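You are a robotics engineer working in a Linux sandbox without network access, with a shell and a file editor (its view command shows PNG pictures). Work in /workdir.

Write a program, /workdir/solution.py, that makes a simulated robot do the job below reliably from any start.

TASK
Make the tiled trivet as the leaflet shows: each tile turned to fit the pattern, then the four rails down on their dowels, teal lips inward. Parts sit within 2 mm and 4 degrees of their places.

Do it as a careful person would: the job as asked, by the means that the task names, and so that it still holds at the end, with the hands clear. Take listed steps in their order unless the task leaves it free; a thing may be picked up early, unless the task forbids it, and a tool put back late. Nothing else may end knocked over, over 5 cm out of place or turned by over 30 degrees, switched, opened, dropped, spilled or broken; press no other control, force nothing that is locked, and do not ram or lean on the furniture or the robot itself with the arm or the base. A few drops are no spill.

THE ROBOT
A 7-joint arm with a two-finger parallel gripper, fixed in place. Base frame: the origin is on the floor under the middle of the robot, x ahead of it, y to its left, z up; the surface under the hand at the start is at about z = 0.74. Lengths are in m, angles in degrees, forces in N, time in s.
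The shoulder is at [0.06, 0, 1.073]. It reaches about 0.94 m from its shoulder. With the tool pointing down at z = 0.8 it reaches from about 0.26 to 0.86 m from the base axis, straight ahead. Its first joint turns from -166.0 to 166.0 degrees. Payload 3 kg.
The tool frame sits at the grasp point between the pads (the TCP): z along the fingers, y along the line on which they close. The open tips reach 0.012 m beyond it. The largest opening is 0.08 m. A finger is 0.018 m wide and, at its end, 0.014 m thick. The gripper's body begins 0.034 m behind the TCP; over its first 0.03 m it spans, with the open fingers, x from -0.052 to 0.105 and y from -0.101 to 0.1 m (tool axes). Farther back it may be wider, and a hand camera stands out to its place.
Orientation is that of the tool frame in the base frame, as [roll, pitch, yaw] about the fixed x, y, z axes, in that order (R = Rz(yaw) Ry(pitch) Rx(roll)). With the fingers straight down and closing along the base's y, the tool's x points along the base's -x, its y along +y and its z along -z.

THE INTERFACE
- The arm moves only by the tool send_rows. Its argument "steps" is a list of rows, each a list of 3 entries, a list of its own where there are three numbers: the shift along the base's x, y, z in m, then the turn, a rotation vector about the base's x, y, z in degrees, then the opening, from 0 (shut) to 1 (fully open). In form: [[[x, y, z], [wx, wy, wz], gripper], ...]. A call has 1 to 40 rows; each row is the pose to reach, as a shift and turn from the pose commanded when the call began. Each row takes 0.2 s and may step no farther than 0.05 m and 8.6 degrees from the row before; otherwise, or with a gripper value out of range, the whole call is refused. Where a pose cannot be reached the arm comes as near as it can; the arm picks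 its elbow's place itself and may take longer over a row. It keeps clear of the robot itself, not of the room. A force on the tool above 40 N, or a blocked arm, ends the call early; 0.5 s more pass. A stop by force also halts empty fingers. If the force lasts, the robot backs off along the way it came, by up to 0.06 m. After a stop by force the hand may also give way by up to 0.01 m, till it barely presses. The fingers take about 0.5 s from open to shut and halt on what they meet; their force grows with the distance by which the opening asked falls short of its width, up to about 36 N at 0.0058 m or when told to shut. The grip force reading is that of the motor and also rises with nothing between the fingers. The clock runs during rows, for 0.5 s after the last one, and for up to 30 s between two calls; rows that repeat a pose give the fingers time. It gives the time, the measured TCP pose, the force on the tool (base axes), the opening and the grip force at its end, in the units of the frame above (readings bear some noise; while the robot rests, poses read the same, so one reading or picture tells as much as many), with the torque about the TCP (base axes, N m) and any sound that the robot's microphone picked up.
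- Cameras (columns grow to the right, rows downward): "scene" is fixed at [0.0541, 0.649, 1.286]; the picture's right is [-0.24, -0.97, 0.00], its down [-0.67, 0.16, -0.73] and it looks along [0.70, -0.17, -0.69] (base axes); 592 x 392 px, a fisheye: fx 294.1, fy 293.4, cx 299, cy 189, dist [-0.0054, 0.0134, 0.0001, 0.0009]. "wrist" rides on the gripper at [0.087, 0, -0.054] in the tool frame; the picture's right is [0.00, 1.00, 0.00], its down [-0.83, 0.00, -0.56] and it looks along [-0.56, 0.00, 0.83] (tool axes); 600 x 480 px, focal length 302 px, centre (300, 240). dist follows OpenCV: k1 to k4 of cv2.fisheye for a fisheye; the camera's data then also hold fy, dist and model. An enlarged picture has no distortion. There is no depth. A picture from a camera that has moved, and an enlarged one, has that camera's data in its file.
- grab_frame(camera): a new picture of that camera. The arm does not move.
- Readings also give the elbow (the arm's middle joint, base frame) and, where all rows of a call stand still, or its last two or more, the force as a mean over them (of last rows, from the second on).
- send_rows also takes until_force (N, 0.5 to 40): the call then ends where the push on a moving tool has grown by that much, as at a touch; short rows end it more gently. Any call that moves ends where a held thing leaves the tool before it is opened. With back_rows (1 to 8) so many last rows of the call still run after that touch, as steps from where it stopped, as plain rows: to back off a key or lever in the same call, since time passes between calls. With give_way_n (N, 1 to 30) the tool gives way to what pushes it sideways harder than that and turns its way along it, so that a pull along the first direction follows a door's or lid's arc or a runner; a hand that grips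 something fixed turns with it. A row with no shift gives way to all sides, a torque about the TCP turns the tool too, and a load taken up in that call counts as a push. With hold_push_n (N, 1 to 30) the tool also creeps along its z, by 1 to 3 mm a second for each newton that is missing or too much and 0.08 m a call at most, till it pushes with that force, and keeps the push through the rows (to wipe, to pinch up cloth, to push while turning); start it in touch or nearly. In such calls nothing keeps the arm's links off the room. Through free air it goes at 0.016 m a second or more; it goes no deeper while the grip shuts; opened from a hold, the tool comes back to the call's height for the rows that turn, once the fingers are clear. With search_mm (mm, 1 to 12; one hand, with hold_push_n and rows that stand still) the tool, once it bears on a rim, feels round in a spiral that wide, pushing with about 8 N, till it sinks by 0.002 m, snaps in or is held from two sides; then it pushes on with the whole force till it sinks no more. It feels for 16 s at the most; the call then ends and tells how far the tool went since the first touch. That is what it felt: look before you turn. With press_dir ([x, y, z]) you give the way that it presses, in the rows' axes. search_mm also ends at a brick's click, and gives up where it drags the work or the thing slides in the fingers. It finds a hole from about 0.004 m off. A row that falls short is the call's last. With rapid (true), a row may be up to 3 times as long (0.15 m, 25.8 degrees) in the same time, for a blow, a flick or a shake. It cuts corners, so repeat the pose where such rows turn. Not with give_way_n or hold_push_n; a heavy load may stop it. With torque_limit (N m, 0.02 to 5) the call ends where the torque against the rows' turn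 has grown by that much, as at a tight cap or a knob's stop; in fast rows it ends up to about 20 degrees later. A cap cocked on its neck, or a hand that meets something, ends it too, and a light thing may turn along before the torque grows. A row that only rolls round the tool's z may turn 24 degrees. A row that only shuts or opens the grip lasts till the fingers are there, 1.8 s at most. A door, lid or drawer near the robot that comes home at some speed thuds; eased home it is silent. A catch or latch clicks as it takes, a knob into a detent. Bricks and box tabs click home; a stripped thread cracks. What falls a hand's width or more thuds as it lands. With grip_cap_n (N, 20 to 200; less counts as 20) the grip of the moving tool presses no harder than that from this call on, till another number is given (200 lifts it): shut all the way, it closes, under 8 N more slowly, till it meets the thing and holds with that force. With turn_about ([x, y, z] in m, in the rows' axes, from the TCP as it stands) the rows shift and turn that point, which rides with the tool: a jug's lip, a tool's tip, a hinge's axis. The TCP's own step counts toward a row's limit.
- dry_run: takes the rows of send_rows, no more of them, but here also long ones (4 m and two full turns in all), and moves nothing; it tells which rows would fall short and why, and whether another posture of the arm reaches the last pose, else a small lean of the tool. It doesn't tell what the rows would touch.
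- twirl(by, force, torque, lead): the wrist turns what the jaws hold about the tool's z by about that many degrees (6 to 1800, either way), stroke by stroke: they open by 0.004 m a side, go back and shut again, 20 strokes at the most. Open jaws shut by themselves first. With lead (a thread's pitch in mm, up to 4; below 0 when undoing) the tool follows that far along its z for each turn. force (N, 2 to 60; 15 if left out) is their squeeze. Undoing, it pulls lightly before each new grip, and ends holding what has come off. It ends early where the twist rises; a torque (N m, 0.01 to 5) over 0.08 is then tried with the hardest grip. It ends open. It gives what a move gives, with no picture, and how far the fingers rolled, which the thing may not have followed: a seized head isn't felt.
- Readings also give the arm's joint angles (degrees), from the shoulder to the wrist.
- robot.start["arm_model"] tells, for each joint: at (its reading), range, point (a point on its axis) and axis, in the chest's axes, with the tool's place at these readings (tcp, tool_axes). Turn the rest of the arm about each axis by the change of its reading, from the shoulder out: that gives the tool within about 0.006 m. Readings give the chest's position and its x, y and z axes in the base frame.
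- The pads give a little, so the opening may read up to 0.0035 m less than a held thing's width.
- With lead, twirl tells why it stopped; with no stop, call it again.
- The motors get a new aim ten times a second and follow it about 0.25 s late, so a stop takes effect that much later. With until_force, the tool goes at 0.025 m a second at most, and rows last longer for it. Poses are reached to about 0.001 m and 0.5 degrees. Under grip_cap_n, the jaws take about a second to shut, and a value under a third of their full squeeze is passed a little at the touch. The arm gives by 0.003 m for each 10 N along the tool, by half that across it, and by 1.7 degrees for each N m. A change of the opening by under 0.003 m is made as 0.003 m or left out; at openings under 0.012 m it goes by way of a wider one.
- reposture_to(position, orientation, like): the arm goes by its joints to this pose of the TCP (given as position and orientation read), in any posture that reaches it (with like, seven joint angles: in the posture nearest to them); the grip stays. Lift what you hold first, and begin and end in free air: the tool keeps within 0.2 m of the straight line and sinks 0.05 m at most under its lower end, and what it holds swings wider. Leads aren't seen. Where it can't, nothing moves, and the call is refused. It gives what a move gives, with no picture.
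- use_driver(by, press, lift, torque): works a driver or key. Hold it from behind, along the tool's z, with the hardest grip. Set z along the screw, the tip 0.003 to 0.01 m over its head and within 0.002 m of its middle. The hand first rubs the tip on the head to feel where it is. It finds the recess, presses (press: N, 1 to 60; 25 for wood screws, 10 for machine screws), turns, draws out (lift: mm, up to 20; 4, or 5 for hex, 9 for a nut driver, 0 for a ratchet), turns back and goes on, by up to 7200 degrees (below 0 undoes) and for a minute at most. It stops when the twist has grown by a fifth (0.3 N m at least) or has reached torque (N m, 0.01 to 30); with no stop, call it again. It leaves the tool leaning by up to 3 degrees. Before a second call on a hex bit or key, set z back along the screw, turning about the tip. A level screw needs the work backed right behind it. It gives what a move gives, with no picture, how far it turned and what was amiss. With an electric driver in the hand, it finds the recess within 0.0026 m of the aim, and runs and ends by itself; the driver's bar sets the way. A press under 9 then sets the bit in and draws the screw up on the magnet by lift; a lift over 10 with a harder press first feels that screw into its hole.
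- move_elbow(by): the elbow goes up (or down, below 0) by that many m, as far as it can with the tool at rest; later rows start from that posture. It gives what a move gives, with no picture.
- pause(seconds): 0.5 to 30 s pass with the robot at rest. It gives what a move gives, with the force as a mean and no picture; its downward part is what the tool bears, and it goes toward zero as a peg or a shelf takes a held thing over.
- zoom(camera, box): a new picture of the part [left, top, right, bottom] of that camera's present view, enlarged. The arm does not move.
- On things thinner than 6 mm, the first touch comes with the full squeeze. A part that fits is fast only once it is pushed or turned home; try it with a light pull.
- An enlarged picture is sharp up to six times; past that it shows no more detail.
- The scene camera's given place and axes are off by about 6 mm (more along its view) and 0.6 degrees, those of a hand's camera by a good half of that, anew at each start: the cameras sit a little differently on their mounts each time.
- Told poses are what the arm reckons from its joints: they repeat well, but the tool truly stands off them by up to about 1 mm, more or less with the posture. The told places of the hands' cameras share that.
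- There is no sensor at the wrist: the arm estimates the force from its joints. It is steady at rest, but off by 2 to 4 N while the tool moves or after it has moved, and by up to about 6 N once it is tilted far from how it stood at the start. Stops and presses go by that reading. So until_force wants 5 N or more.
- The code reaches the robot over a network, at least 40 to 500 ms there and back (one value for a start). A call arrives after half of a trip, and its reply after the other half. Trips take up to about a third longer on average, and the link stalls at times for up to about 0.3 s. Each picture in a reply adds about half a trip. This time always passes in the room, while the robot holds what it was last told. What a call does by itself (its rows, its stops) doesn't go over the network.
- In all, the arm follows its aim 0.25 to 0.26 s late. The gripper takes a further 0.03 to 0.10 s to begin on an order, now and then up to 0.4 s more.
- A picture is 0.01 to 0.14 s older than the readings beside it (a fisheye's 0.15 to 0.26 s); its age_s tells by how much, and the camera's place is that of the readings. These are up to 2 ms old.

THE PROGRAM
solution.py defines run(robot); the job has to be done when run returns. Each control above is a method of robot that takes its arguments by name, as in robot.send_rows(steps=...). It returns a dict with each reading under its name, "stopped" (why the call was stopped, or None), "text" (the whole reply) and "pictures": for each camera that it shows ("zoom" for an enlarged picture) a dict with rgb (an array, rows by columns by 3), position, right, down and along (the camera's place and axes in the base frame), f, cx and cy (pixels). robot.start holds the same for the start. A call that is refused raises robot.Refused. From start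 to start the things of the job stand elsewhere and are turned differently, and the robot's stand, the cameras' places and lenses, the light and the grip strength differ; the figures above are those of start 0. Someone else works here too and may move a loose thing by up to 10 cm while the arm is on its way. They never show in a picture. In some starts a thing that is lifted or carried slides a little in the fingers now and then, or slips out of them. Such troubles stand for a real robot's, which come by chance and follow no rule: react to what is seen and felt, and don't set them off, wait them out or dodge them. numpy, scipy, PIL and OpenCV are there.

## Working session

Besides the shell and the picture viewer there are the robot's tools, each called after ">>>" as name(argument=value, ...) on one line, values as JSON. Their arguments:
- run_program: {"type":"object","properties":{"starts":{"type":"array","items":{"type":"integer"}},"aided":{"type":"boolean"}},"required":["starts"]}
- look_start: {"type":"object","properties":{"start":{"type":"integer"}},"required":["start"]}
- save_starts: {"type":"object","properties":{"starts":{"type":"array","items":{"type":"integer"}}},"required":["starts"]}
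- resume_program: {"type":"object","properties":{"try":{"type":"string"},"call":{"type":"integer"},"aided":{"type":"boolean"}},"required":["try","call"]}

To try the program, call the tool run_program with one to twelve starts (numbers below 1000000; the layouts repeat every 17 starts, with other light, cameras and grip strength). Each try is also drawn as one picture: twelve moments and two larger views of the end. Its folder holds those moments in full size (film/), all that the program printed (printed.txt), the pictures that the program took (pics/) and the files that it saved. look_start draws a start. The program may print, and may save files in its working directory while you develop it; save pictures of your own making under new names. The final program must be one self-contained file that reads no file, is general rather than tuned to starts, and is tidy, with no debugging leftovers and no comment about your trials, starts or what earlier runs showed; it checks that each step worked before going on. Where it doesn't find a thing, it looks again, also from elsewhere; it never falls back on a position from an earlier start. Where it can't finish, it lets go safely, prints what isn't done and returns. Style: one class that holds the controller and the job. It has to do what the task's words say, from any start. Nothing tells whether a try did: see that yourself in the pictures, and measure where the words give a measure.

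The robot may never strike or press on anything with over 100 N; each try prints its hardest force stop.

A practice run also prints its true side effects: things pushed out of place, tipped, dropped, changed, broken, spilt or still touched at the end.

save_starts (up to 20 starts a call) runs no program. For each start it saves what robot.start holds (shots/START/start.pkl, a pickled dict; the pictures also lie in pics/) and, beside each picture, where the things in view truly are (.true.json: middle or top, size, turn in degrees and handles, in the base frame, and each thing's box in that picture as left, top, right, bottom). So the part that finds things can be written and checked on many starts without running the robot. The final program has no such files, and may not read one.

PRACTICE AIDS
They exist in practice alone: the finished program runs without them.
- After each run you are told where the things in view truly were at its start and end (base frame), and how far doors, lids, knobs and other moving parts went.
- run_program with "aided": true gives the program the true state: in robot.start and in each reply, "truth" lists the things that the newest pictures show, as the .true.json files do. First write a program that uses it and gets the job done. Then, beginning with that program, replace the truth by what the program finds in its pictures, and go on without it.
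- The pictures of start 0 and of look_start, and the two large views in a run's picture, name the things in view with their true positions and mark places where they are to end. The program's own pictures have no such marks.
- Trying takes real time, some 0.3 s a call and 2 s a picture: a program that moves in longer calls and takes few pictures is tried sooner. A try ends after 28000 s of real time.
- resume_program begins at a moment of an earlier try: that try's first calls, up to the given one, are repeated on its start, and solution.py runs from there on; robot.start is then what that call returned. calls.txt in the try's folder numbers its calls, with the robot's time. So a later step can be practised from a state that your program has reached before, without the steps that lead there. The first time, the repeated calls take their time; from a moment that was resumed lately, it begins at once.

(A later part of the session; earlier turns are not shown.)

View /workdir/runs/019_start60/film.png

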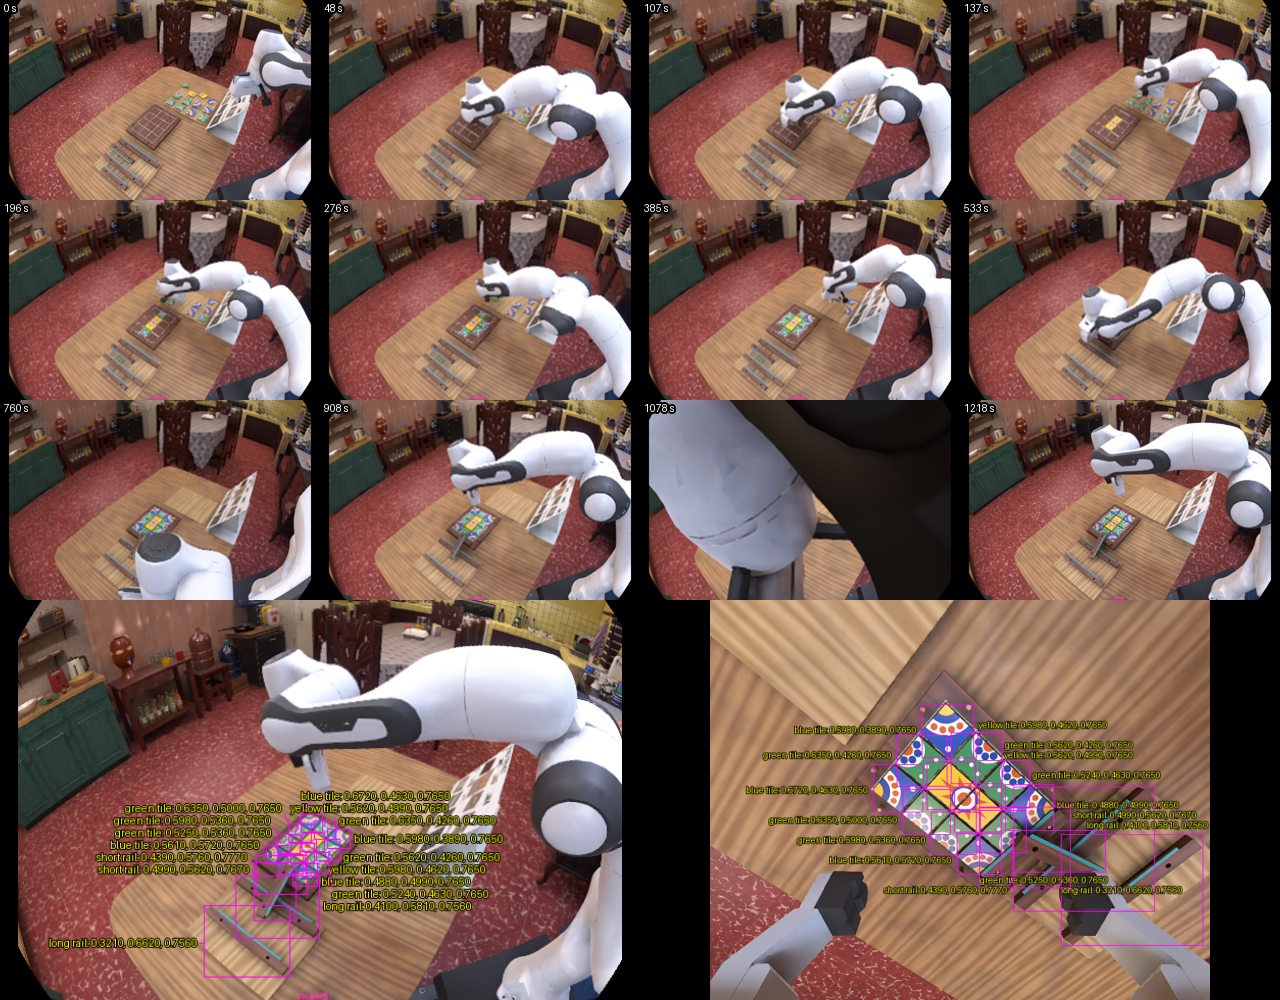

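```bash
cd /workdir; wc -l dev/*.py; cat dev/01_head.py dev/02_models.py
```

```text
  186 dev/01_head.py
  141 dev/02_models.py
  302 dev/03_vision.py
  143 dev/04_plan.py
  819 dev/05_job.py
    4 dev/build.py
   85 dev/debug.py
   22 dev/inject.py
   36 dev/lib.py
 1738 total
"""Makes the tiled trivet: twelve tiles into their pockets, then four rails onto their dowels.

Everything is found with the hand camera, by fitting drawn models of the things to its pictures.
Poses are 4x4 matrices in the base frame; a part's frame sits in the middle of its top face.
"""
from functools import lru_cache
from itertools import islice, product
from types import SimpleNamespace

import cv2
import numpy as np
from scipy.ndimage import map_coordinates
from scipy.optimize import least_squares, minimize
from scipy.spatial.transform import Rotation

MM = 0.001
UP = np.array([0.0, 0.0, 1.0])

# The kit.
PITCH = 52 * MM
TILE_HALF, TILE_THICK = 24 * MM, 10 * MM
BOARD_HALF, BOARD_THICK = np.array([130, 104]) * MM, 20 * MM
RIB_HEIGHT, MAT_THICK = 4 * MM, 9 * MM
DOWEL_HEIGHT, DOWEL_RADIUS = 12 * MM, 4 * MM
RAIL_THICK, RAIL_BACK, RAIL_LIP = 14.5 * MM, -12 * MM, 18.8 * MM
RAILS = {  # half lengths of body and lip, place of the holes, place on the board
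    "short rail": SimpleNamespace(half=79.2 * MM, lip=71.9 * MM, hole=52 * MM, seat=117.75 * MM),
    "long rail": SimpleNamespace(half=129.6 * MM, lip=105.5 * MM, hole=78 * MM, seat=91.75 * MM),
}
TILES = ("yellow tile", "green tile", "blue tile")
SHEET_WIDTH, SHEET_LENGTH, SHEET_LEAN, STAND_DEPTH = 0.424, 0.302, 30.0, 0.19
WHITE, BLUE, GREEN = (225, 225, 225), (35, 60, 165), (45, 130, 75)
YELLOW, ORANGE, TEAL = (225, 185, 35), (195, 70, 30), (50, 150, 175)
WALNUT, OAK, BLACK = (105, 65, 60), (160, 125, 90), (25, 15, 12)
TABLE_HEIGHT = 0.74

# The robot.
UPPER_ARM, FOREARM, ELBOW_OFFSET, LINK_RADIUS = 0.316, 0.384, 0.0825, 0.056
WRIST_OFFSET, WRIST_HEIGHT = 0.088, 0.207
SHORTEST_STRETCH, LONGEST_STRETCH = 0.25, 0.715
TIP, FINGER_HALF, FINGER_THICK, FULL_OPENING = 12 * MM, 9 * MM, 14 * MM, 0.08
CAMERA_PLACE, CAMERA_AXIS = np.array([0.087, 0.0, -0.054]), np.array([-0.56, 0.0, 0.83])
BLOOM = 0.4  # pixels

# The handling. Fingers don't fit between seated parts, so parts are held by their upper half.
GRIP_DEPTH, FINGER_ROOM = 4.7 * MM, 4 * MM
HOVER, CARRY_HEIGHT = 38 * MM, 22 * MM
LEAST_DROP, GREATEST_DROP = 2.5 * MM, 8 * MM
TOUCH_FORCE, PRESS_FORCE = 7, 15


# ---------------------------------------------------------------- geometry

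def pose(position=(0, 0, 0), yaw=0.0):
    c, s = np.cos(np.radians(yaw)), np.sin(np.radians(yaw))
    T = np.array([[c, -s, 0, 0], [s, c, 0, 0], [0, 0, 1, 0], [0, 0, 0, 1]])
    T[:3, 3] = position
    return T


def twist(step):
    """A pose from a shift and a rotation vector in radians."""
    T = pose(step[:3])
    T[:3, :3] = cv2.Rodrigues(np.array(step[3:6], float))[0]
    return T


def turned(by):
    """A pose from a rotation vector in degrees."""
    return twist([0, 0, 0, *np.radians(by)])


def hand(position, yaw, tilt=0.0):
    """A tool pose, fingers down and the camera behind as seen along yaw; tilt swings the fingers toward the camera."""
    return pose(position, yaw) @ turned((0, 180 + tilt, 0))


def moved_to(T, position):
    return pose(position - T[:3, 3]) @ T


def raised(T, by):
    return pose(by * UP) @ T


def carry(T, points):
    return np.asarray(points) @ T[:3, :3].T + T[:3, 3]


def unit(vector):
    return np.asarray(vector) / np.linalg.norm(vector)


def wrap(angle):
    return (angle + 180.0) % 360.0 - 180.0


def bearing(vector):
    return np.degrees(np.arctan2(vector[1], vector[0]))


def yaw_of(T):
    """The turn about the vertical, of a part that lies face up or of a tool that points down."""
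    return bearing([T[1, 1] + np.sign(T[2, 2]) * T[0, 0], np.sign(T[2, 2]) * T[1, 0] - T[0, 1]])


def slope_of(T):
    return np.degrees(np.arccos(min(1.0, abs(T[2, 2]))))


def turn_between(A, B):
    return Rotation.from_matrix(B[:3, :3] @ A[:3, :3].T).as_rotvec(degrees=True)


def gap(A, B):
    return float(np.linalg.norm(A[:2, 3] - B[:2, 3]))


def near(A, B, distance, angle):
    return np.linalg.norm(A[:3, 3] - B[:3, 3]) < distance and np.linalg.norm(turn_between(A, B)) < angle


def without(things, unwanted):
    return [thing for thing in things if not any(thing is other for other in unwanted)]


def polar(radius, angle):
    return radius * np.array([np.cos(np.radians(angle)), np.sin(np.radians(angle))])


def lattice(low, high, spacing):
    """Points that fill a box, its corners included."""
    return np.array(list(product(*[np.linspace(a, b, int(np.ceil(abs(b - a) / spacing)) + 1)
                                   for a, b in zip(low, high)])))


def glide(A, B, step=0.04, spin=None):
    """The poses after A on a straight way to B; spin is the turn about the vertical, else the shorter one."""
    spin = wrap(yaw_of(B) - yaw_of(A)) if spin is None else spin
    lean = A[:3, :3].T @ turn_between(A, pose(yaw=-spin) @ B)
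    shift = B[:3, 3] - A[:3, 3]
    count = int(np.ceil(max(np.linalg.norm(shift) / step, (abs(spin) + np.linalg.norm(lean)) / 7.5, 1)))
    return [moved_to(pose(yaw=spin * share) @ A @ turned(lean * share), A[:3, 3] + shift * share)
            for share in np.arange(1, count + 1) / count]


# ---------------------------------------------------------------- the kit

def leaflet_steps():
    """Each part's kind and place on the board, in the leaflet's order."""
    def tile(kind, x, y, yaw):
        return kind, pose((x * PITCH, y * PITCH, TILE_THICK), yaw)

    def rail(kind, side):
        return kind, pose((*polar(RAILS[kind].seat, side), RAIL_THICK), side + 90)

    return ([tile("yellow tile", -0.5, 0, 0), tile("yellow tile", 0.5, 0, 180)]
            + [tile("green tile", 1.5, 0, 0), tile("green tile", -1.5, 0, 180)]
            + [tile("green tile", x, y, 90 * y) for y in (1, -1) for x in (-0.5, 0.5)]
            + [tile("blue tile", 1.5 * x, y, bearing((x, y)) - 45) for y in (1, -1) for x in (-1, 1)]
            + [rail("short rail", 0), rail("short rail", 180), rail("long rail", 90), rail("long rail", 270)])


def part_box(kind):
    """The least and greatest corner of a part in its own frame."""
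    if kind in TILES:
        return np.array([-TILE_HALF, -TILE_HALF, -TILE_THICK]), np.array([TILE_HALF, TILE_HALF, 0.0])
    half = RAILS[kind].half
    return np.array([-half, RAIL_BACK, -RAIL_THICK]), np.array([half, RAIL_LIP, 0.0])


@lru_cache(None)
def part_points(kind):
    return lattice(*part_box(kind), 0.015)


def width_of(kind):
    low, high = part_box(kind)
    return high[1] - low[1]


def sheet_of(stand):
    """The frame of the leaflet's sheet, x out of its face and z up along it, from the middle of the stand's front."""
    return raised(stand, 4 * MM) @ turned((0, -SHEET_LEAN, 0))


# ---------------------------------------------------------------- what the things look like

def disc(centre, radius):
    count = max(12, int(2 * np.pi * radius / 0.5))
    return np.asarray(centre, float) + np.array([polar(radius, a) for a in np.arange(count) * 360.0 / count])


def oblong(x0, x1, y0, y1):
    return np.array([[x0, y0], [x1, y0], [x1, y1], [x0, y1]], float)


@lru_cache(None)
def drawing(kind):
    """The top face as (outline in mm, colour) pairs, back to front. A tile's motif lies at +x."""
    if kind == "yellow tile":
        hub = np.array([24.0, 0.0])
        rays = [(hub + np.array([polar(17.8, a - half), polar(length, a), polar(17.8, a + half)]), ORANGE)
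                for a, half, length in ((108, 14.0, 23.8), (144, 14.5, 32.2), (180, 14.8, 43.2),
                                        (216, 14.5, 32.2), (252, 14.0, 23.8))]
        rings = [(disc(hub, r), colour) for r, colour in ((17.8, BLUE), (14.9, WHITE), (8.64, ORANGE))]
        return [(oblong(-30, 30, -30, 30), YELLOW)] + rays + rings
    if kind == "green tile":
        hub = np.array([24.0, 0.0])
        return ([(oblong(-30, 30, -30, 30), GREEN), (disc(hub, 23.04), WHITE), (disc(hub, 7.68), ORANGE)]
                + [(disc(hub + polar(14.4, a), 5.04), BLUE) for a in (112.5, 157.5, 202.5, 247.5)]
                + [(disc(at, 3.0), WHITE) for at in ((-9.6, 0), (-12.5, 15.36), (-12.5, -15.36))])
    if kind == "blue tile":
        hub = np.array([24.0, 24.0])
        rings = [(disc(hub, r), colour) for r, colour in ((38.4, WHITE), (24.0, BLUE), (14.4, YELLOW))]
        return ([(oblong(-30, 30, -30, 30), BLUE), (disc((-15.36, -15.36), 3.84), WHITE)] + rings
                + [(disc(hub + polar(31.7, a), 4.32), ORANGE) for a in (194.0, 214.7, 235.3, 256.0)])
    if kind == "board":
        x, y = BOARD_HALF / MM
        return ([(oblong(-200, 200, -200, 200), OAK), (oblong(-x, x, -y, y), WALNUT)]
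                + [(oblong(52 * i - 1.5, 52 * i + 1.5, -78, 78), WHITE) for i in range(-2, 3)]
                + [(oblong(-104, 104, 52 * j - 79.5, 52 * j - 76.5), WHITE) for j in range(4)])
    return [(oblong(-200, 200, -12, 12), WALNUT)] + [(disc((x * RAILS[kind].hole / MM, 0), 4.3), BLACK) for x in (-1, 1)]


def round_mask(half):
    return (np.hypot(*np.mgrid[-half:half + 1, -half:half + 1]) <= half + 0.3).astype(np.float32)


@lru_cache(None)
def template(kind, half, step, yaw):
    """A round patch of the drawing, turned by yaw, with no mean and unit norm; columns run along x, rows along y."""
    fine, size = 5, 2 * half + 1
    picture = np.zeros((size * fine, size * fine, 3), np.uint8)
    turn = pose(yaw=yaw)[:2, :2]
    for outline, colour in drawing(kind):
        pixels = outline @ turn.T * (MM / step * fine) + (size * fine - 1) / 2
        cv2.fillPoly(picture, [np.round(pixels * 16).astype(np.int32)], colour, shift=4)
    patch = cv2.resize(picture, (size, size), interpolation=cv2.INTER_AREA).astype(np.float32)
    patch, mask = cv2.GaussianBlur(patch, (0, 0), 0.8), round_mask(half)
    patch = (patch - patch[mask > 0].mean(0)) * mask[..., None]
    return cv2.split(patch / np.linalg.norm(patch))


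def along_outline(outline, spacing):
    """Evenly spread points of a closed outline that runs anticlockwise, with their outward normals."""
    sides = np.roll(outline, -1, axis=0) - outline
    lengths = np.linalg.norm(sides, axis=1)
    ends = np.cumsum(lengths)
    marks = np.arange(spacing / 2, ends[-1], spacing)
    side = np.searchsorted(ends, marks)
    heading = sides[side] / lengths[side, None]
    points = outline[side] + heading * (marks - ends[side] + lengths[side])[:, None]
    return points, heading[:, ::-1] * [1, -1]


def edge_set(points, normals, step, faces=None, height=0.0):
    """Edge samples from mm. The colour changes by step along the normal; a zero step stands for any change.

    A sample counts only for a camera on the side that its face points to.
    """
    count = len(points)
    return np.hstack([points * MM, np.full((count, 1), height), normals, np.zeros((count, 1)),
                      np.broadcast_to(step, (count, 3)),
                      np.broadcast_to(UP if faces is None else faces, (count, 3))])


def colour_at(kind, points):
    colours = np.zeros((len(points), 3))
    for outline, colour in drawing(kind):
        contour = outline.astype(np.float32)
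        colours[[cv2.pointPolygonTest(contour, (float(x), float(y)), False) > 0 for x, y in points]] = colour
    return colours


def printed_edges(kind, shapes, spacing):
    """The edges between flat colours on a part's top face."""
    sets = []
    for outline, _ in shapes:
        points, normals = along_outline(outline, spacing)
        step = colour_at(kind, points + 0.3 * normals) - colour_at(kind, points - 0.3 * normals)
        keep = np.linalg.norm(step, axis=1) > 1
        if kind in TILES:
            keep &= np.abs(points).max(axis=1) < 22
        sets.append(edge_set(points[keep], normals[keep], step[keep]))
    return np.vstack(sets)


def rim_edges(outline, spacing, step, height=0.0):
    """The top edges of a block, where they stand out against what lies behind."""
    points, normals = along_outline(outline, spacing)
    return edge_set(points, normals, step, np.hstack([-normals, np.zeros((len(points), 1))]), height)


@lru_cache(None)
def edges(kind):
    if kind in TILES:
        return printed_edges(kind, drawing(kind)[1:], 1.2)
    if kind in RAILS:
        half, lip = RAILS[kind].half / MM, RAILS[kind].lip / MM
        points, normals = along_outline(oblong(-lip, lip, 12.9, 18.3), 0.5)
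        keep = np.where(np.abs(normals[:, 0]) > 0.5, np.abs(points[:, 1] - 15.6) < 1.9,
                        (np.arange(len(points)) % 8 == 0) & (np.abs(points[:, 0]) < lip - 2))
        body = rim_edges(oblong(-half, half, -12, 12), 3.0, 0.0)
        return np.vstack([edge_set(points[keep], normals[keep], np.subtract(WALNUT, TEAL), height=0.35 * MM),
                          printed_edges(kind, drawing(kind)[-2:], 0.8), body[body[:, 4] < 0.5]])
    if kind == "grid":  # from afar a rib is a thin line, and both its sides count
        return np.vstack([edge_set(*along_outline(rib, 6.0), np.subtract(WALNUT, WHITE), height=RIB_HEIGHT * 0.7)
                          for rib, _ in drawing("board")[2:]])
    x, y = BOARD_HALF / MM + 0.15  # rounded edges show a little under the faces that they bound
    sets = [rim_edges(oblong(-x, x, -y, y), 6.0, np.subtract(OAK, WALNUT), -1.2 * MM)]
    for i in np.arange(-2.5, 3):
        for j in np.arange(-2, 3):
            cell = rim_edges(oblong(-25.4, 25.4, -25.4, 25.4) + [52 * i, 52 * j], 6.35,
                             np.subtract(WHITE, WALNUT), RIB_HEIGHT - 0.6 * MM)
            cell[:, 9:12] *= -1
            on_rib = (np.abs(cell[:, :2]) < [2 * PITCH + MM, 1.5 * PITCH + MM]).all(axis=1)
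            clear = np.abs(np.abs(cell[:, :2] - [PITCH * i, PITCH * j]).min(axis=1)) < 20 * MM
            sets.append(cell[on_rib & clear])
    return np.vstack(sets)


def moved_edges(model, T):
    turn = T[:3, :3].T
    return np.hstack([carry(T, model[:, 0:3]), model[:, 3:6] @ turn, model[:, 6:9], model[:, 9:12] @ turn])
```

```bash
cd /workdir; cat dev/03_vision.py
```

```text
# ---------------------------------------------------------------- seeing

def told_camera(picture):
    T = pose(picture["position"])
    T[:3, :3] = Rotation.from_matrix(np.column_stack([picture[k] for k in ("right", "down", "along")])).as_matrix()
    return T


def make_view(picture, mount_error):
    rgb = cv2.GaussianBlur(picture["rgb"].astype(np.float32), (0, 0), 0.7)
    told = told_camera(picture)
    return SimpleNamespace(rgb=rgb, told=told, camera=told @ twist(mount_error), f=picture["f"],
                           centre=np.array([picture["cx"], picture["cy"]]) - 0.5,
                           hidden=np.zeros(rgb.shape[:2], np.uint8))


def project(view, points):
    local = (np.asarray(points) - view.camera[:3, 3]) @ view.camera[:3, :3]
    return local[..., :2] / np.maximum(local[..., 2:], 1e-3) * view.f + view.centre


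def onto_level(view, pixels, height):
    """Where the lines of sight through these pixels meet a level plane."""
    pixels = np.atleast_2d(pixels)
    rays = np.column_stack([(pixels - view.centre) / view.f, np.ones(len(pixels))]) @ view.camera[:3, :3].T
    eye = view.camera[:3, 3]
    return eye + rays * ((height - eye[2]) / np.minimum(rays[:, 2:], -1e-3))


def hide(view, points):
    """Marks the part of the picture that a convex body covers."""
    ahead = points[(points - view.camera[:3, 3]) @ view.camera[:3, 2] > 0.01]
    if len(ahead) > 2:
        cv2.fillConvexPoly(view.hidden, cv2.convexHull(project(view, ahead).astype(np.int32)), 1)


def behind(view, bodies):
    """A copy of the view in which these bodies are hidden too."""
    view = SimpleNamespace(**{**vars(view), "hidden": view.hidden.copy()})
    for points in bodies:
        hide(view, points)
    return view


def in_sight(view, points, border=3):
    pixels = project(view, points)
    rows, columns = view.hidden.shape
    inside = (pixels >= border).all(-1) & (pixels[..., 0] < columns - border) & (pixels[..., 1] < rows - border)
    index = np.where(inside[..., None], pixels, 0).astype(int)
    return inside & (view.hidden[index[..., 1], index[..., 0]] == 0)


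def from_above(view, height, step, around=None, reach=0.6):
    """The picture laid out on a level plane; columns run along x and rows along y."""
    middle = onto_level(view, np.array(view.hidden.shape[::-1]) / 2, height)[0] if around is None else around
    marks = np.arange(-reach, reach, step)
    x, y = np.meshgrid(middle[0] + marks, middle[1] + marks)
    points = np.dstack([x, y, np.full_like(x, height)])
    seen = in_sight(view, points)
    if not seen.any():
        return None
    rows, columns = np.flatnonzero(seen.any(1)), np.flatnonzero(seen.any(0))
    part = np.s_[rows[0]:rows[-1] + 1, columns[0]:columns[-1] + 1]
    pixels = project(view, points[part]).astype(np.float32)
    spread = 0.4 * view.f * step / max(view.camera[2, 3] - height, 0.05)
    rgb = cv2.GaussianBlur(view.rgb, (0, 0), spread) if spread > 0.6 else view.rgb
    rgb = cv2.remap(rgb, pixels[..., 0], pixels[..., 1], cv2.INTER_LINEAR, borderMode=cv2.BORDER_REPLICATE)
    return SimpleNamespace(rgb=rgb, seen=seen[part], points=points[part], step=step)


def best_matches(plan, kinds, radius, yaws, least):
    """The places where one of the drawings correlates with the plan, best first, as lists of (kind, pose)."""
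    half = int(radius / plan.step)
    mask = round_mask(half)

    def spread(picture, kernel):
        return cv2.filter2D(picture, -1, kernel, borderType=cv2.BORDER_REPLICATE)

    rgb = plan.rgb - 128
    power = (spread(rgb * rgb, mask) - spread(rgb, mask) ** 2 / mask.sum()).sum(2)
    norm = np.sqrt(np.maximum(power, 0) + 30 * mask.sum())
    channels = cv2.split(rgb)
    scores = np.array([[sum(map(spread, channels, template(kind, half, plan.step, yaw))) / norm for yaw in yaws]
                       for kind in kinds])
    best = scores.max((0, 1)) * plan.seen
    peaks = np.argwhere((best > least) & (best >= cv2.dilate(best, mask.astype(np.uint8))))
    return [[(kinds[k], pose(plan.points[row, column], yaws[scores[k, :, row, column].argmax()]))
             for k in np.argsort(-scores[:, :, row, column].max(1))]
            for row, column in sorted(peaks, key=lambda peak: -best[tuple(peak)])]


def find_edges(view, model, T, window):
    """Looks for each edge sample within window (m) of where the pose puts it."""
    points = carry(T, model[:, 0:3])
    eye = view.camera[:3, 3] - points
    usable = in_sight(view, points) & ((model[:, 9:12] @ T[:3, :3].T * eye).sum(1) > 0)
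    model, points, eye = model[usable], points[usable], eye[usable]
    normals = model[:, 3:6] @ T[:3, :3].T
    pixels = project(view, points)
    heading = project(view, points + np.cross(T[:3, 2], normals) * 1e-4) - pixels
    across = heading[:, ::-1] * [1, -1] / np.maximum(np.linalg.norm(heading, axis=1, keepdims=True), 1e-12)
    across *= np.sign(((project(view, points + normals * 1e-4) - pixels) * across).sum(1))[:, None]
    found = SimpleNamespace(model=model, across=across, pixels=pixels, good=np.zeros(len(model), bool),
                            scale=np.linalg.norm(eye, axis=1) / view.f)
    if not len(model):
        return found
    width = max(window / np.median(found.scale), 1.5)
    offsets = np.arange(-np.ceil(width) - 1, np.ceil(width) + 1.25, 0.5)
    spots = pixels[:, None] + across[:, None] * offsets[:, None]
    profile = np.dstack([map_coordinates(view.rgb[..., c], [spots[..., 1], spots[..., 0]], order=1, mode="nearest")
                         for c in range(3)])
    change = profile[:, 2:] - profile[:, :-2]
    step = model[:, None, 6:9] / np.maximum(np.linalg.norm(model[:, None, 6:9], axis=2, keepdims=True), 1)
    size = np.linalg.norm(change, axis=2)
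    strength = np.where(step.any(2), (change * step).sum(2), size)
    left, mid, right = strength[:, :-2], strength[:, 1:-1], strength[:, 2:]
    peak = (mid >= left) & (mid > right) & (mid > 2.5) & (mid > 0.6 * size[:, 1:-1])
    best = (peak * mid * np.exp(-(offsets[2:-2] / width) ** 2)).argmax(1)
    pick = np.arange(len(model)), best
    fine = 0.25 * (right[pick] - left[pick]) / np.maximum(2 * mid[pick] - left[pick] - right[pick], 1e-6)
    found.good, found.strength = peak[pick], mid[pick]
    found.pixels = pixels + across * np.where(found.good, offsets[2:-2][best] + fine, 0)[:, None]
    return found


def misses(view, found, T, bloom):
    """How many pixels the found edges lie off the model, where bright areas spill over by BLOOM + bloom."""
    off = ((project(view, carry(T, found.model[:, :3])) - found.pixels) * found.across).sum(1)
    return off - (BLOOM + bloom) * found.model[:, 6:9].sum(1) / 420


def fit(view, model, start, shift=(0.02, 0.02, 0.02), turn=(20, 20, 20), windows=(4, 2.5, 1.5, 1, 0.7)):
    """Fits an edge model to a picture; shift and turn tell how far it may be off along its own axes.

    Of the model's edges, share is in sight; of those, score was found in place, and support with good contrast.
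    The place is uncertain by doubt.
    """
    leeway = np.concatenate([shift, np.radians(turn), [0.3]])
    x = np.zeros(7)
    for window in windows:
        found = find_edges(view, model, start @ twist(x), window * MM)
        if found.good.sum() < 15:
            return SimpleNamespace(T=start, score=0.0, support=0.0, share=0.0, doubt=np.inf)
        tolerance = max(0.3 * window * MM / np.median(found.scale), 0.5)
        for _ in range(3):
            off = misses(view, found, start @ twist(x), x[6])
            slopes = np.column_stack([(misses(view, found, start @ twist(x + d), x[6] + d[6]) - off) / 1e-6
                                      for d in np.eye(7) * 1e-6])
            weight = found.good / (1 + (off / tolerance) ** 2) ** 2 / (2 * tolerance) ** 2
            stiffness = slopes.T @ (slopes * weight[:, None]) + np.diag(leeway ** -2)
            x = x - np.linalg.solve(stiffness, slopes.T @ (weight * off) + x / leeway ** 2)
    T = start @ twist(x)
    close = found.good & (np.abs(misses(view, found, T, x[6])) < np.maximum(0.7, 0.3 * MM / found.scale))
    return SimpleNamespace(T=T, score=float(close.mean()), share=len(close) / len(model),
                           samples=found.model[:, :2], close=close,
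                           support=float((close * np.minimum(found.strength / 15, 1)).mean()),
                           doubt=float(np.sqrt(np.diag(np.linalg.inv(stiffness))[:3].max())))


def fit_part(view, kind, start, holes=1):
    """The tile or rail that lies about at start, or None. A rail has to show so many of its holes."""
    turn = (4, 4, 20) if kind in TILES else (1, 1, 10)
    seen = fit(view, edges(kind), start, (0.02, 0.02, 0.003), turn, (5, 3.5, 2.5))
    seen = fit(view, edges(kind), seen.T, turn=(20, 20, 20) if kind in TILES else (4, 10, 10),
               windows=(3, 2, 1.5, 1, 0.7))
    if seen.score < (0.8 if kind in TILES else 0.6) or seen.share < 0.4 or not near(start, seen.T, 0.03, 35):
        return None
    if kind in RAILS:
        rims = [seen.close[np.linalg.norm(seen.samples - (side * RAILS[kind].hole, 0), axis=1) < 6 * MM]
                for side in (-1, 1)]
        rates = [rim.mean() for rim in rims if len(rim) > 20]
        if len(rates) < holes or max(rates) < 0.6 or min(rates) < (0.5 if holes == 2 else 0.3):
            return None
    return SimpleNamespace(kind=kind, T=seen.T, score=seen.score, doubt=seen.doubt)


def find_tiles(view, height, around, reach):
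    plan = from_above(view, height, 2.5 * MM, around, reach)
    tiles = []
    for guesses in best_matches(plan, TILES, 22 * MM, range(0, 360, 10), 0.5)[:20] if plan else []:
        tiles.append(next(filter(None, (fit_part(view, *guess) for guess in guesses[:2])), None))
    return list(filter(None, tiles))


def find_rails(view, height, around, reach):
    plan = from_above(view, height, MM, around, reach)
    if plan is None:
        return []
    red, green, blue = cv2.split(plan.rgb)
    teal = ((np.minimum(green, blue) - red) > 0.2 * green + 4) & plan.seen
    count, labels, stats, _ = cv2.connectedComponentsWithStats(teal.astype(np.uint8))
    rails = []
    for label in np.flatnonzero(stats[1:count, cv2.CC_STAT_AREA] > 200) + 1:
        strip = plan.points[labels == label]
        middle = strip.mean(0)
        axes = np.linalg.svd(strip - middle, full_matrices=False)[2]
        length, width = (strip - middle) @ axes[0], (strip - middle) @ axes[1]
        if np.ptp(length) < 0.1 or width.std() > 4 * MM:
            continue
        fits = []
        for kind, rail in RAILS.items():
            spare = rail.lip - np.ptp(length) / 2
            for slide in () if abs(spare) > 0.03 else (0.0,) if abs(spare) < 0.003 else (0.0, -spare, spare):
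                centre = middle + axes[0] * ((length.max() + length.min()) / 2 + slide)
                for flip in (0, 180):
                    start = pose(centre, bearing(axes[0]) + flip) @ pose((0, -15.5 * MM, 0))
                    fits.append(fit_part(view, kind, start, holes=2))
        rails += sorted(filter(None, fits), key=lambda seen: -seen.score)[:1]
    return rails


def same_part(one, other):
    """Whether two sightings lie too close together to be of two parts."""
    doubt = max(one.doubt, other.doubt)
    if one.kind == other.kind and near(one.T, other.T, 3 * MM + 3 * doubt, 6):
        return True
    low, high = part_box(other.kind)
    core = part_points(one.kind) * [0.6, 0.6, 0] + part_box(one.kind)[0][2] / 2 * UP
    return clearance(carry(one.T, core), [block(other.T, low - doubt * UP, high + doubt * UP)]) < 0


def find_bare_board(view, height):
    """The best fit of the board's ribs anywhere in the view, or None."""
    def best(starts, windows):
        fits = [fit(view, edges("grid"), start, (0.02, 0.02, 0.005), (0.01, 0.01, 10), windows) for start in starts]
        return max(fits, key=lambda seen: seen.support * seen.share ** 0.3)

    plan = from_above(view, height, 5 * MM)
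    jogs = [pose(shift) for shift in lattice((-0.012, -0.012, 0), (0.012, 0.012, 0), 0.013)]
    pockets = [pose((i * PITCH, j * PITCH, 0)) for i in (-1, 0, 1) for j in (-1, 0, 1)]
    pockets += [pose((i * PITCH, j * PITCH, 0), 90) for i in (-0.5, 0.5) for j in (-0.5, 0.5)]
    for (_, start), in best_matches(plan, ["board"], 0.14, range(0, 180, 3), 0.3)[:3] if plan else []:
        grid = best([start @ jog for jog in jogs], (8, 5, 3))
        seen = best([grid.T @ pocket for pocket in pockets], (4, 3, 2, 1.5))
        if seen.support > 0.65 and seen.share > 0.6:
            return seen
    return None


def stand_faces():
    half = SHEET_WIDTH / 2
    return [carry(sheet_of(np.eye(4)), lattice((0, -half, 0), (0, half, SHEET_LENGTH), 0.05)),
            lattice((-STAND_DEPTH, -half, 0), (0, half, 0), 0.05)]


def find_stand(views, table, work):
    """The pose of the leaflet's stand that faces the work and covers the most paper in the views, or None."""
    faces, papers, seeds = stand_faces(), [], []
    for view in views:
        brightness = np.maximum(view.rgb.max(2), 1)
        paper = np.where(brightness > 70, np.clip((view.rgb.min(2) / brightness - 0.78) / 0.08, -1, 1), -1)
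        paper = cv2.morphologyEx(paper, cv2.MORPH_OPEN, np.ones((3, 3)))
        paper = cv2.morphologyEx(paper, cv2.MORPH_CLOSE, np.ones((15, 15))) * (view.hidden == 0)
        papers.append(paper)
        lump = cv2.blur(paper, (81, 81))
        if lump.max() > 0.3:
            seeds.append(onto_level(view, np.unravel_index(lump.argmax(), lump.shape)[::-1], table + 0.1)[0])

    def stand_at(x):
        return pose((x[0], x[1], table), 200 * x[2])

    def misfit(x):
        if carry(np.linalg.inv(stand_at(x)), work)[0] < 0:
            return 0.0
        return -sum(paper[behind(view, [carry(stand_at(x), face) for face in faces]).hidden > 0].sum()
                    for view, paper in zip(views, papers))

    def improve(x, size):
        simplex = x + size * np.vstack([np.zeros(3), np.eye(3)])
        return minimize(misfit, x, method="Nelder-Mead", options=dict(initial_simplex=simplex, xatol=MM, fatol=20))

    if not seeds:
        return None
    starts = sorted((np.array([*(seed[:2] + polar(0.08, yaw)), yaw / 200])
                     for seed in seeds for yaw in range(0, 360, 20)), key=misfit)
    best = improve(min((improve(x, 0.04) for x in starts[:8]), key=lambda result: result.fun).x, 0.015)
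    return stand_at(best.x) if best.fun < -15000 else None


def calibrate(views, board):
    """The camera's error on its mount, the board's pose and the misfit in pixels, from several views of the board.

    The views can't tell a higher camera from a higher board, so the board's height is taken as it is given.
    """
    def board_at(x):
        return pose(board[:3, 3] + (x[6], x[7], 0), yaw_of(board) + np.degrees(x[8]))

    def residuals(x):
        for view in views:
            view.camera = view.told @ twist(x[:6])
        return np.concatenate([misses(view, found, board_at(x), x[9])[found.good]
                               for view, found in zip(views, sightings)])

    sightings = []
    for view in views:
        own = fit(view, edges("grid"), board, (0.02, 0.02, 0.005), (1, 1, 5), (10, 6, 4, 2))
        own = fit(view, edges("board"), own.T, (0.02, 0.02, 0.01), (1, 1, 5), (3, 2, 1.2, 0.8))
        sightings.append(find_edges(view, edges("board"), own.T, 0.8 * MM))
    x = least_squares(residuals, np.zeros(10), x_scale=[1e-3] * 9 + [1], loss="soft_l1", f_scale=0.5).x
    return x[:6], board_at(x), float(np.percentile(np.abs(residuals(x)), 70))
```

```bash
cd /workdir; cat dev/04_plan.py
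```

```text
# ---------------------------------------------------------------- the robot's own shape

def read_arm(reading):
    model = reading["arm_model"]
    points = np.array(model["point"]) + reading["chest position"]
    tool = pose(np.add(model["tcp"], reading["chest position"]))
    tool[:3, :3] = Rotation.from_matrix(np.transpose(model["tool_axes"])).as_matrix()
    return SimpleNamespace(zero=np.array(model["at"]), limits=np.array(model["range"]), points=points, tool=tool,
                           axes=np.array([unit(axis) for axis in model["axis"]] + [tool[:3, 0]]), shoulder=points[0])


def bends(axes):
    """The angle at each joint, between the axes before and after it."""
    chain = np.vstack([[1.0, 0.0, 0.0], axes])
    before, about, after = chain[:-2], chain[1:-1], chain[2:]
    return np.degrees(np.arctan2((np.cross(before, after) * about).sum(1), (before * after).sum(1)))


def posture_at(arm, joints):
    """The arm at these joint angles. Swivel is the elbow's lean, spare the least way of any joint to its limit."""
    T, axes, points = np.eye(4), np.empty((7, 3)), np.empty((7, 3))
    for joint, turn in enumerate(np.radians(joints - arm.zero)):
        axes[joint], points[joint] = T[:3, :3] @ arm.axes[joint], carry(T, arm.points[joint])
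        T[:3, :3] = cv2.Rodrigues(axes[joint] * turn)[0] @ T[:3, :3]
        T[:3, 3] = points[joint] - T[:3, :3] @ arm.points[joint]
    elbow, wrist = points[3] - arm.shoulder, points[5] - arm.shoulder
    side = unit([-wrist[1], wrist[0], 0.0])
    return SimpleNamespace(joints=joints, axes=axes, points=points, tool=T @ arm.tool, stretch=np.linalg.norm(wrist),
                           swivel=bearing([elbow @ np.cross(unit(wrist), side), elbow @ side]),
                           spare=np.minimum(joints - arm.limits[:, 0], arm.limits[:, 1] - joints).min())


def postures_along(arm, posture, way):
    """The postures in which the arm follows the poses, turning its joints as little as it can; None if it can't."""
    postures = []
    for T in way:
        for _ in range(3):
            slopes = np.hstack([np.cross(posture.axes, posture.tool[:3, 3] - posture.points), posture.axes]).T
            error = np.append((T - posture.tool)[:3, 3], np.radians(turn_between(posture.tool, T)))
            posture = posture_at(arm, posture.joints + np.degrees(np.linalg.pinv(slopes) @ error))
        if posture.spare < 3 or posture.stretch > LONGEST_STRETCH + 2 * MM or not near(posture.tool, T, MM, 0.5):
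            return None
        postures.append(posture)
    return postures


def posture_for(arm, T, swing=0.0):
    """The posture that holds the tool at T, the wrist swung by an angle about the tool's axis; None if out of reach."""
    along = T[:3, 2]
    head = T[:3, 3] - WRIST_HEIGHT * along
    side = unit(np.cross(along, head - arm.shoulder))
    out = np.cross(side, along) * np.cos(np.radians(swing)) + side * np.sin(np.radians(swing))
    wrist = head - WRIST_OFFSET * out
    stretch = np.linalg.norm(wrist - arm.shoulder)
    if not SHORTEST_STRETCH < stretch < LONGEST_STRETCH:
        return None
    line, hinge = (wrist - arm.shoulder) / stretch, np.cross(out, along)
    upper, fore = np.hypot(UPPER_ARM, ELBOW_OFFSET), np.hypot(FOREARM, ELBOW_OFFSET)
    rise = np.arccos((upper ** 2 + stretch ** 2 - fore ** 2) / (2 * upper * stretch))
    fall = np.arcsin(np.sin(rise) * upper / fore) + np.arctan2(ELBOW_OFFSET, FOREARM)
    across = hinge - line * (hinge @ line)
    share = (hinge @ line) / np.tan(fall) / np.linalg.norm(across)
    if abs(share) > 1:
        return None
    lift = share * unit(across) + np.sqrt(1 - share ** 2) * np.cross(line, unit(across))
    rise += np.arctan2(ELBOW_OFFSET, UPPER_ARM)
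    upper_axis, fore_axis = np.cos(rise) * line + np.sin(rise) * lift, np.cos(fall) * line - np.sin(fall) * lift
    axes = np.array([UP, unit(np.cross(UP, upper_axis)), upper_axis, np.cross(lift, line), fore_axis, hinge, along,
                     T[:3, 0]])
    middle = arm.limits.mean(1)
    return posture_at(arm, middle + wrap(arm.zero + bends(axes) - bends(arm.axes) - middle))


def link_balls(arm, posture):
    """The middles of balls of LINK_RADIUS that fill the arm's links."""
    upper, hinge, fore, wrist_hinge, along = posture.axes[2:]
    elbow, wrist = posture.points[[3, 5]]
    knuckle = elbow + np.outer([-1, 0, 1], hinge) * LINK_RADIUS
    balls = [knuckle + share * (end - knuckle) for share in np.linspace(0, 1, 4)
             for end in (arm.shoulder + 0.22 * upper, wrist - 0.28 * fore)]
    return np.vstack(balls + [
        wrist - np.outer([0, 0.07, 0.14, 0.21], fore),
        wrist - np.outer([0, 0.05, 0.1, 0.15], fore) + np.outer([0.07, 0.07, 0.06, 0.05], wrist_hinge),
        wrist + WRIST_OFFSET * np.cross(along, wrist_hinge) + np.outer([0, 0.04, 0.08], along)])


def block(T, low, high):
    return SimpleNamespace(T=T, low=np.array(low, float), high=np.array(high, float))


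def clearance(points, blocks):
    """The least distance from any of the points to any of the blocks; below zero inside one."""
    least = np.inf
    for body in blocks:
        local = (points - body.T[:3, 3]) @ body.T[:3, :3]
        beyond = np.maximum(body.low - local, local - body.high)
        least = min(least, (np.linalg.norm(np.maximum(beyond, 0), axis=1) + np.minimum(beyond.max(1), 0)).min())
    return least


@lru_cache(None)
def finger_points(opening):
    inner = opening / 2
    tip = lattice((-FINGER_HALF, inner, 0), (FINGER_HALF, inner + FINGER_THICK, TIP), 6 * MM)
    root = lattice((-0.011, inner, -0.034), (0.011, inner + 0.028, -0.028), 0.012)
    return [np.vstack([tip, root]) * [1, side, 1] for side in (1, -1)]


@lru_cache(None)
def body_points():
    """The gripper's body and the camera."""
    return np.vstack([lattice((-0.044, -0.101, -0.034), (0.036, 0.101, -0.034), 0.017),
                      lattice((-0.052, -0.101, -0.1), (0.036, 0.101, -0.045), 0.03),
                      lattice((0.07, -0.022, -0.042), (0.105, 0.022, -0.042), 0.02),
                      lattice((0.05, -0.022, -0.09), (0.118, 0.022, -0.06), 0.025)])


@lru_cache(None)
def grips(kind):
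    """The ways to hold a part, as (cost, tool pose in the part's frame), cheapest first."""
    low, high = part_box(kind)
    sides, offsets, far = (((0, 90, 180, 270), (0, 7, -7, 12, -12, 16, -16, 19), 14) if kind in TILES
                           else ((0, 180), (0, 25, -25, 50, -50), 40))
    ways = []
    for side, offset, tilt in product(sides, offsets, (0, 10, -10, 20, 30, 35, 40, 45)):
        depth = GRIP_DEPTH + 3 * MM * min(abs(tilt) / 30, 1)
        height = np.dot(polar(1, abs(tilt)), (TIP, FINGER_HALF)) - depth
        grip = pose((0, (low[1] + high[1]) / 2, height), side) @ hand((offset * MM, 0, 0), 0, tilt)
        ways.append((abs(tilt) / 8 + (offset / far) ** 2, grip))
    return sorted(ways, key=lambda way: way[0])


def viewpoint(target, distance, yaw, tilt):
    """The tool pose from which the camera looks at the target."""
    T = hand(np.zeros(3), yaw, tilt)
    return moved_to(T, target - carry(T, CAMERA_PLACE + distance * CAMERA_AXIS))


def shortfall(value, wanted):
    """0 where a margin is as wide as wanted, up to 1 where it is gone."""
    return max(0.0, 1 - value / wanted)
```

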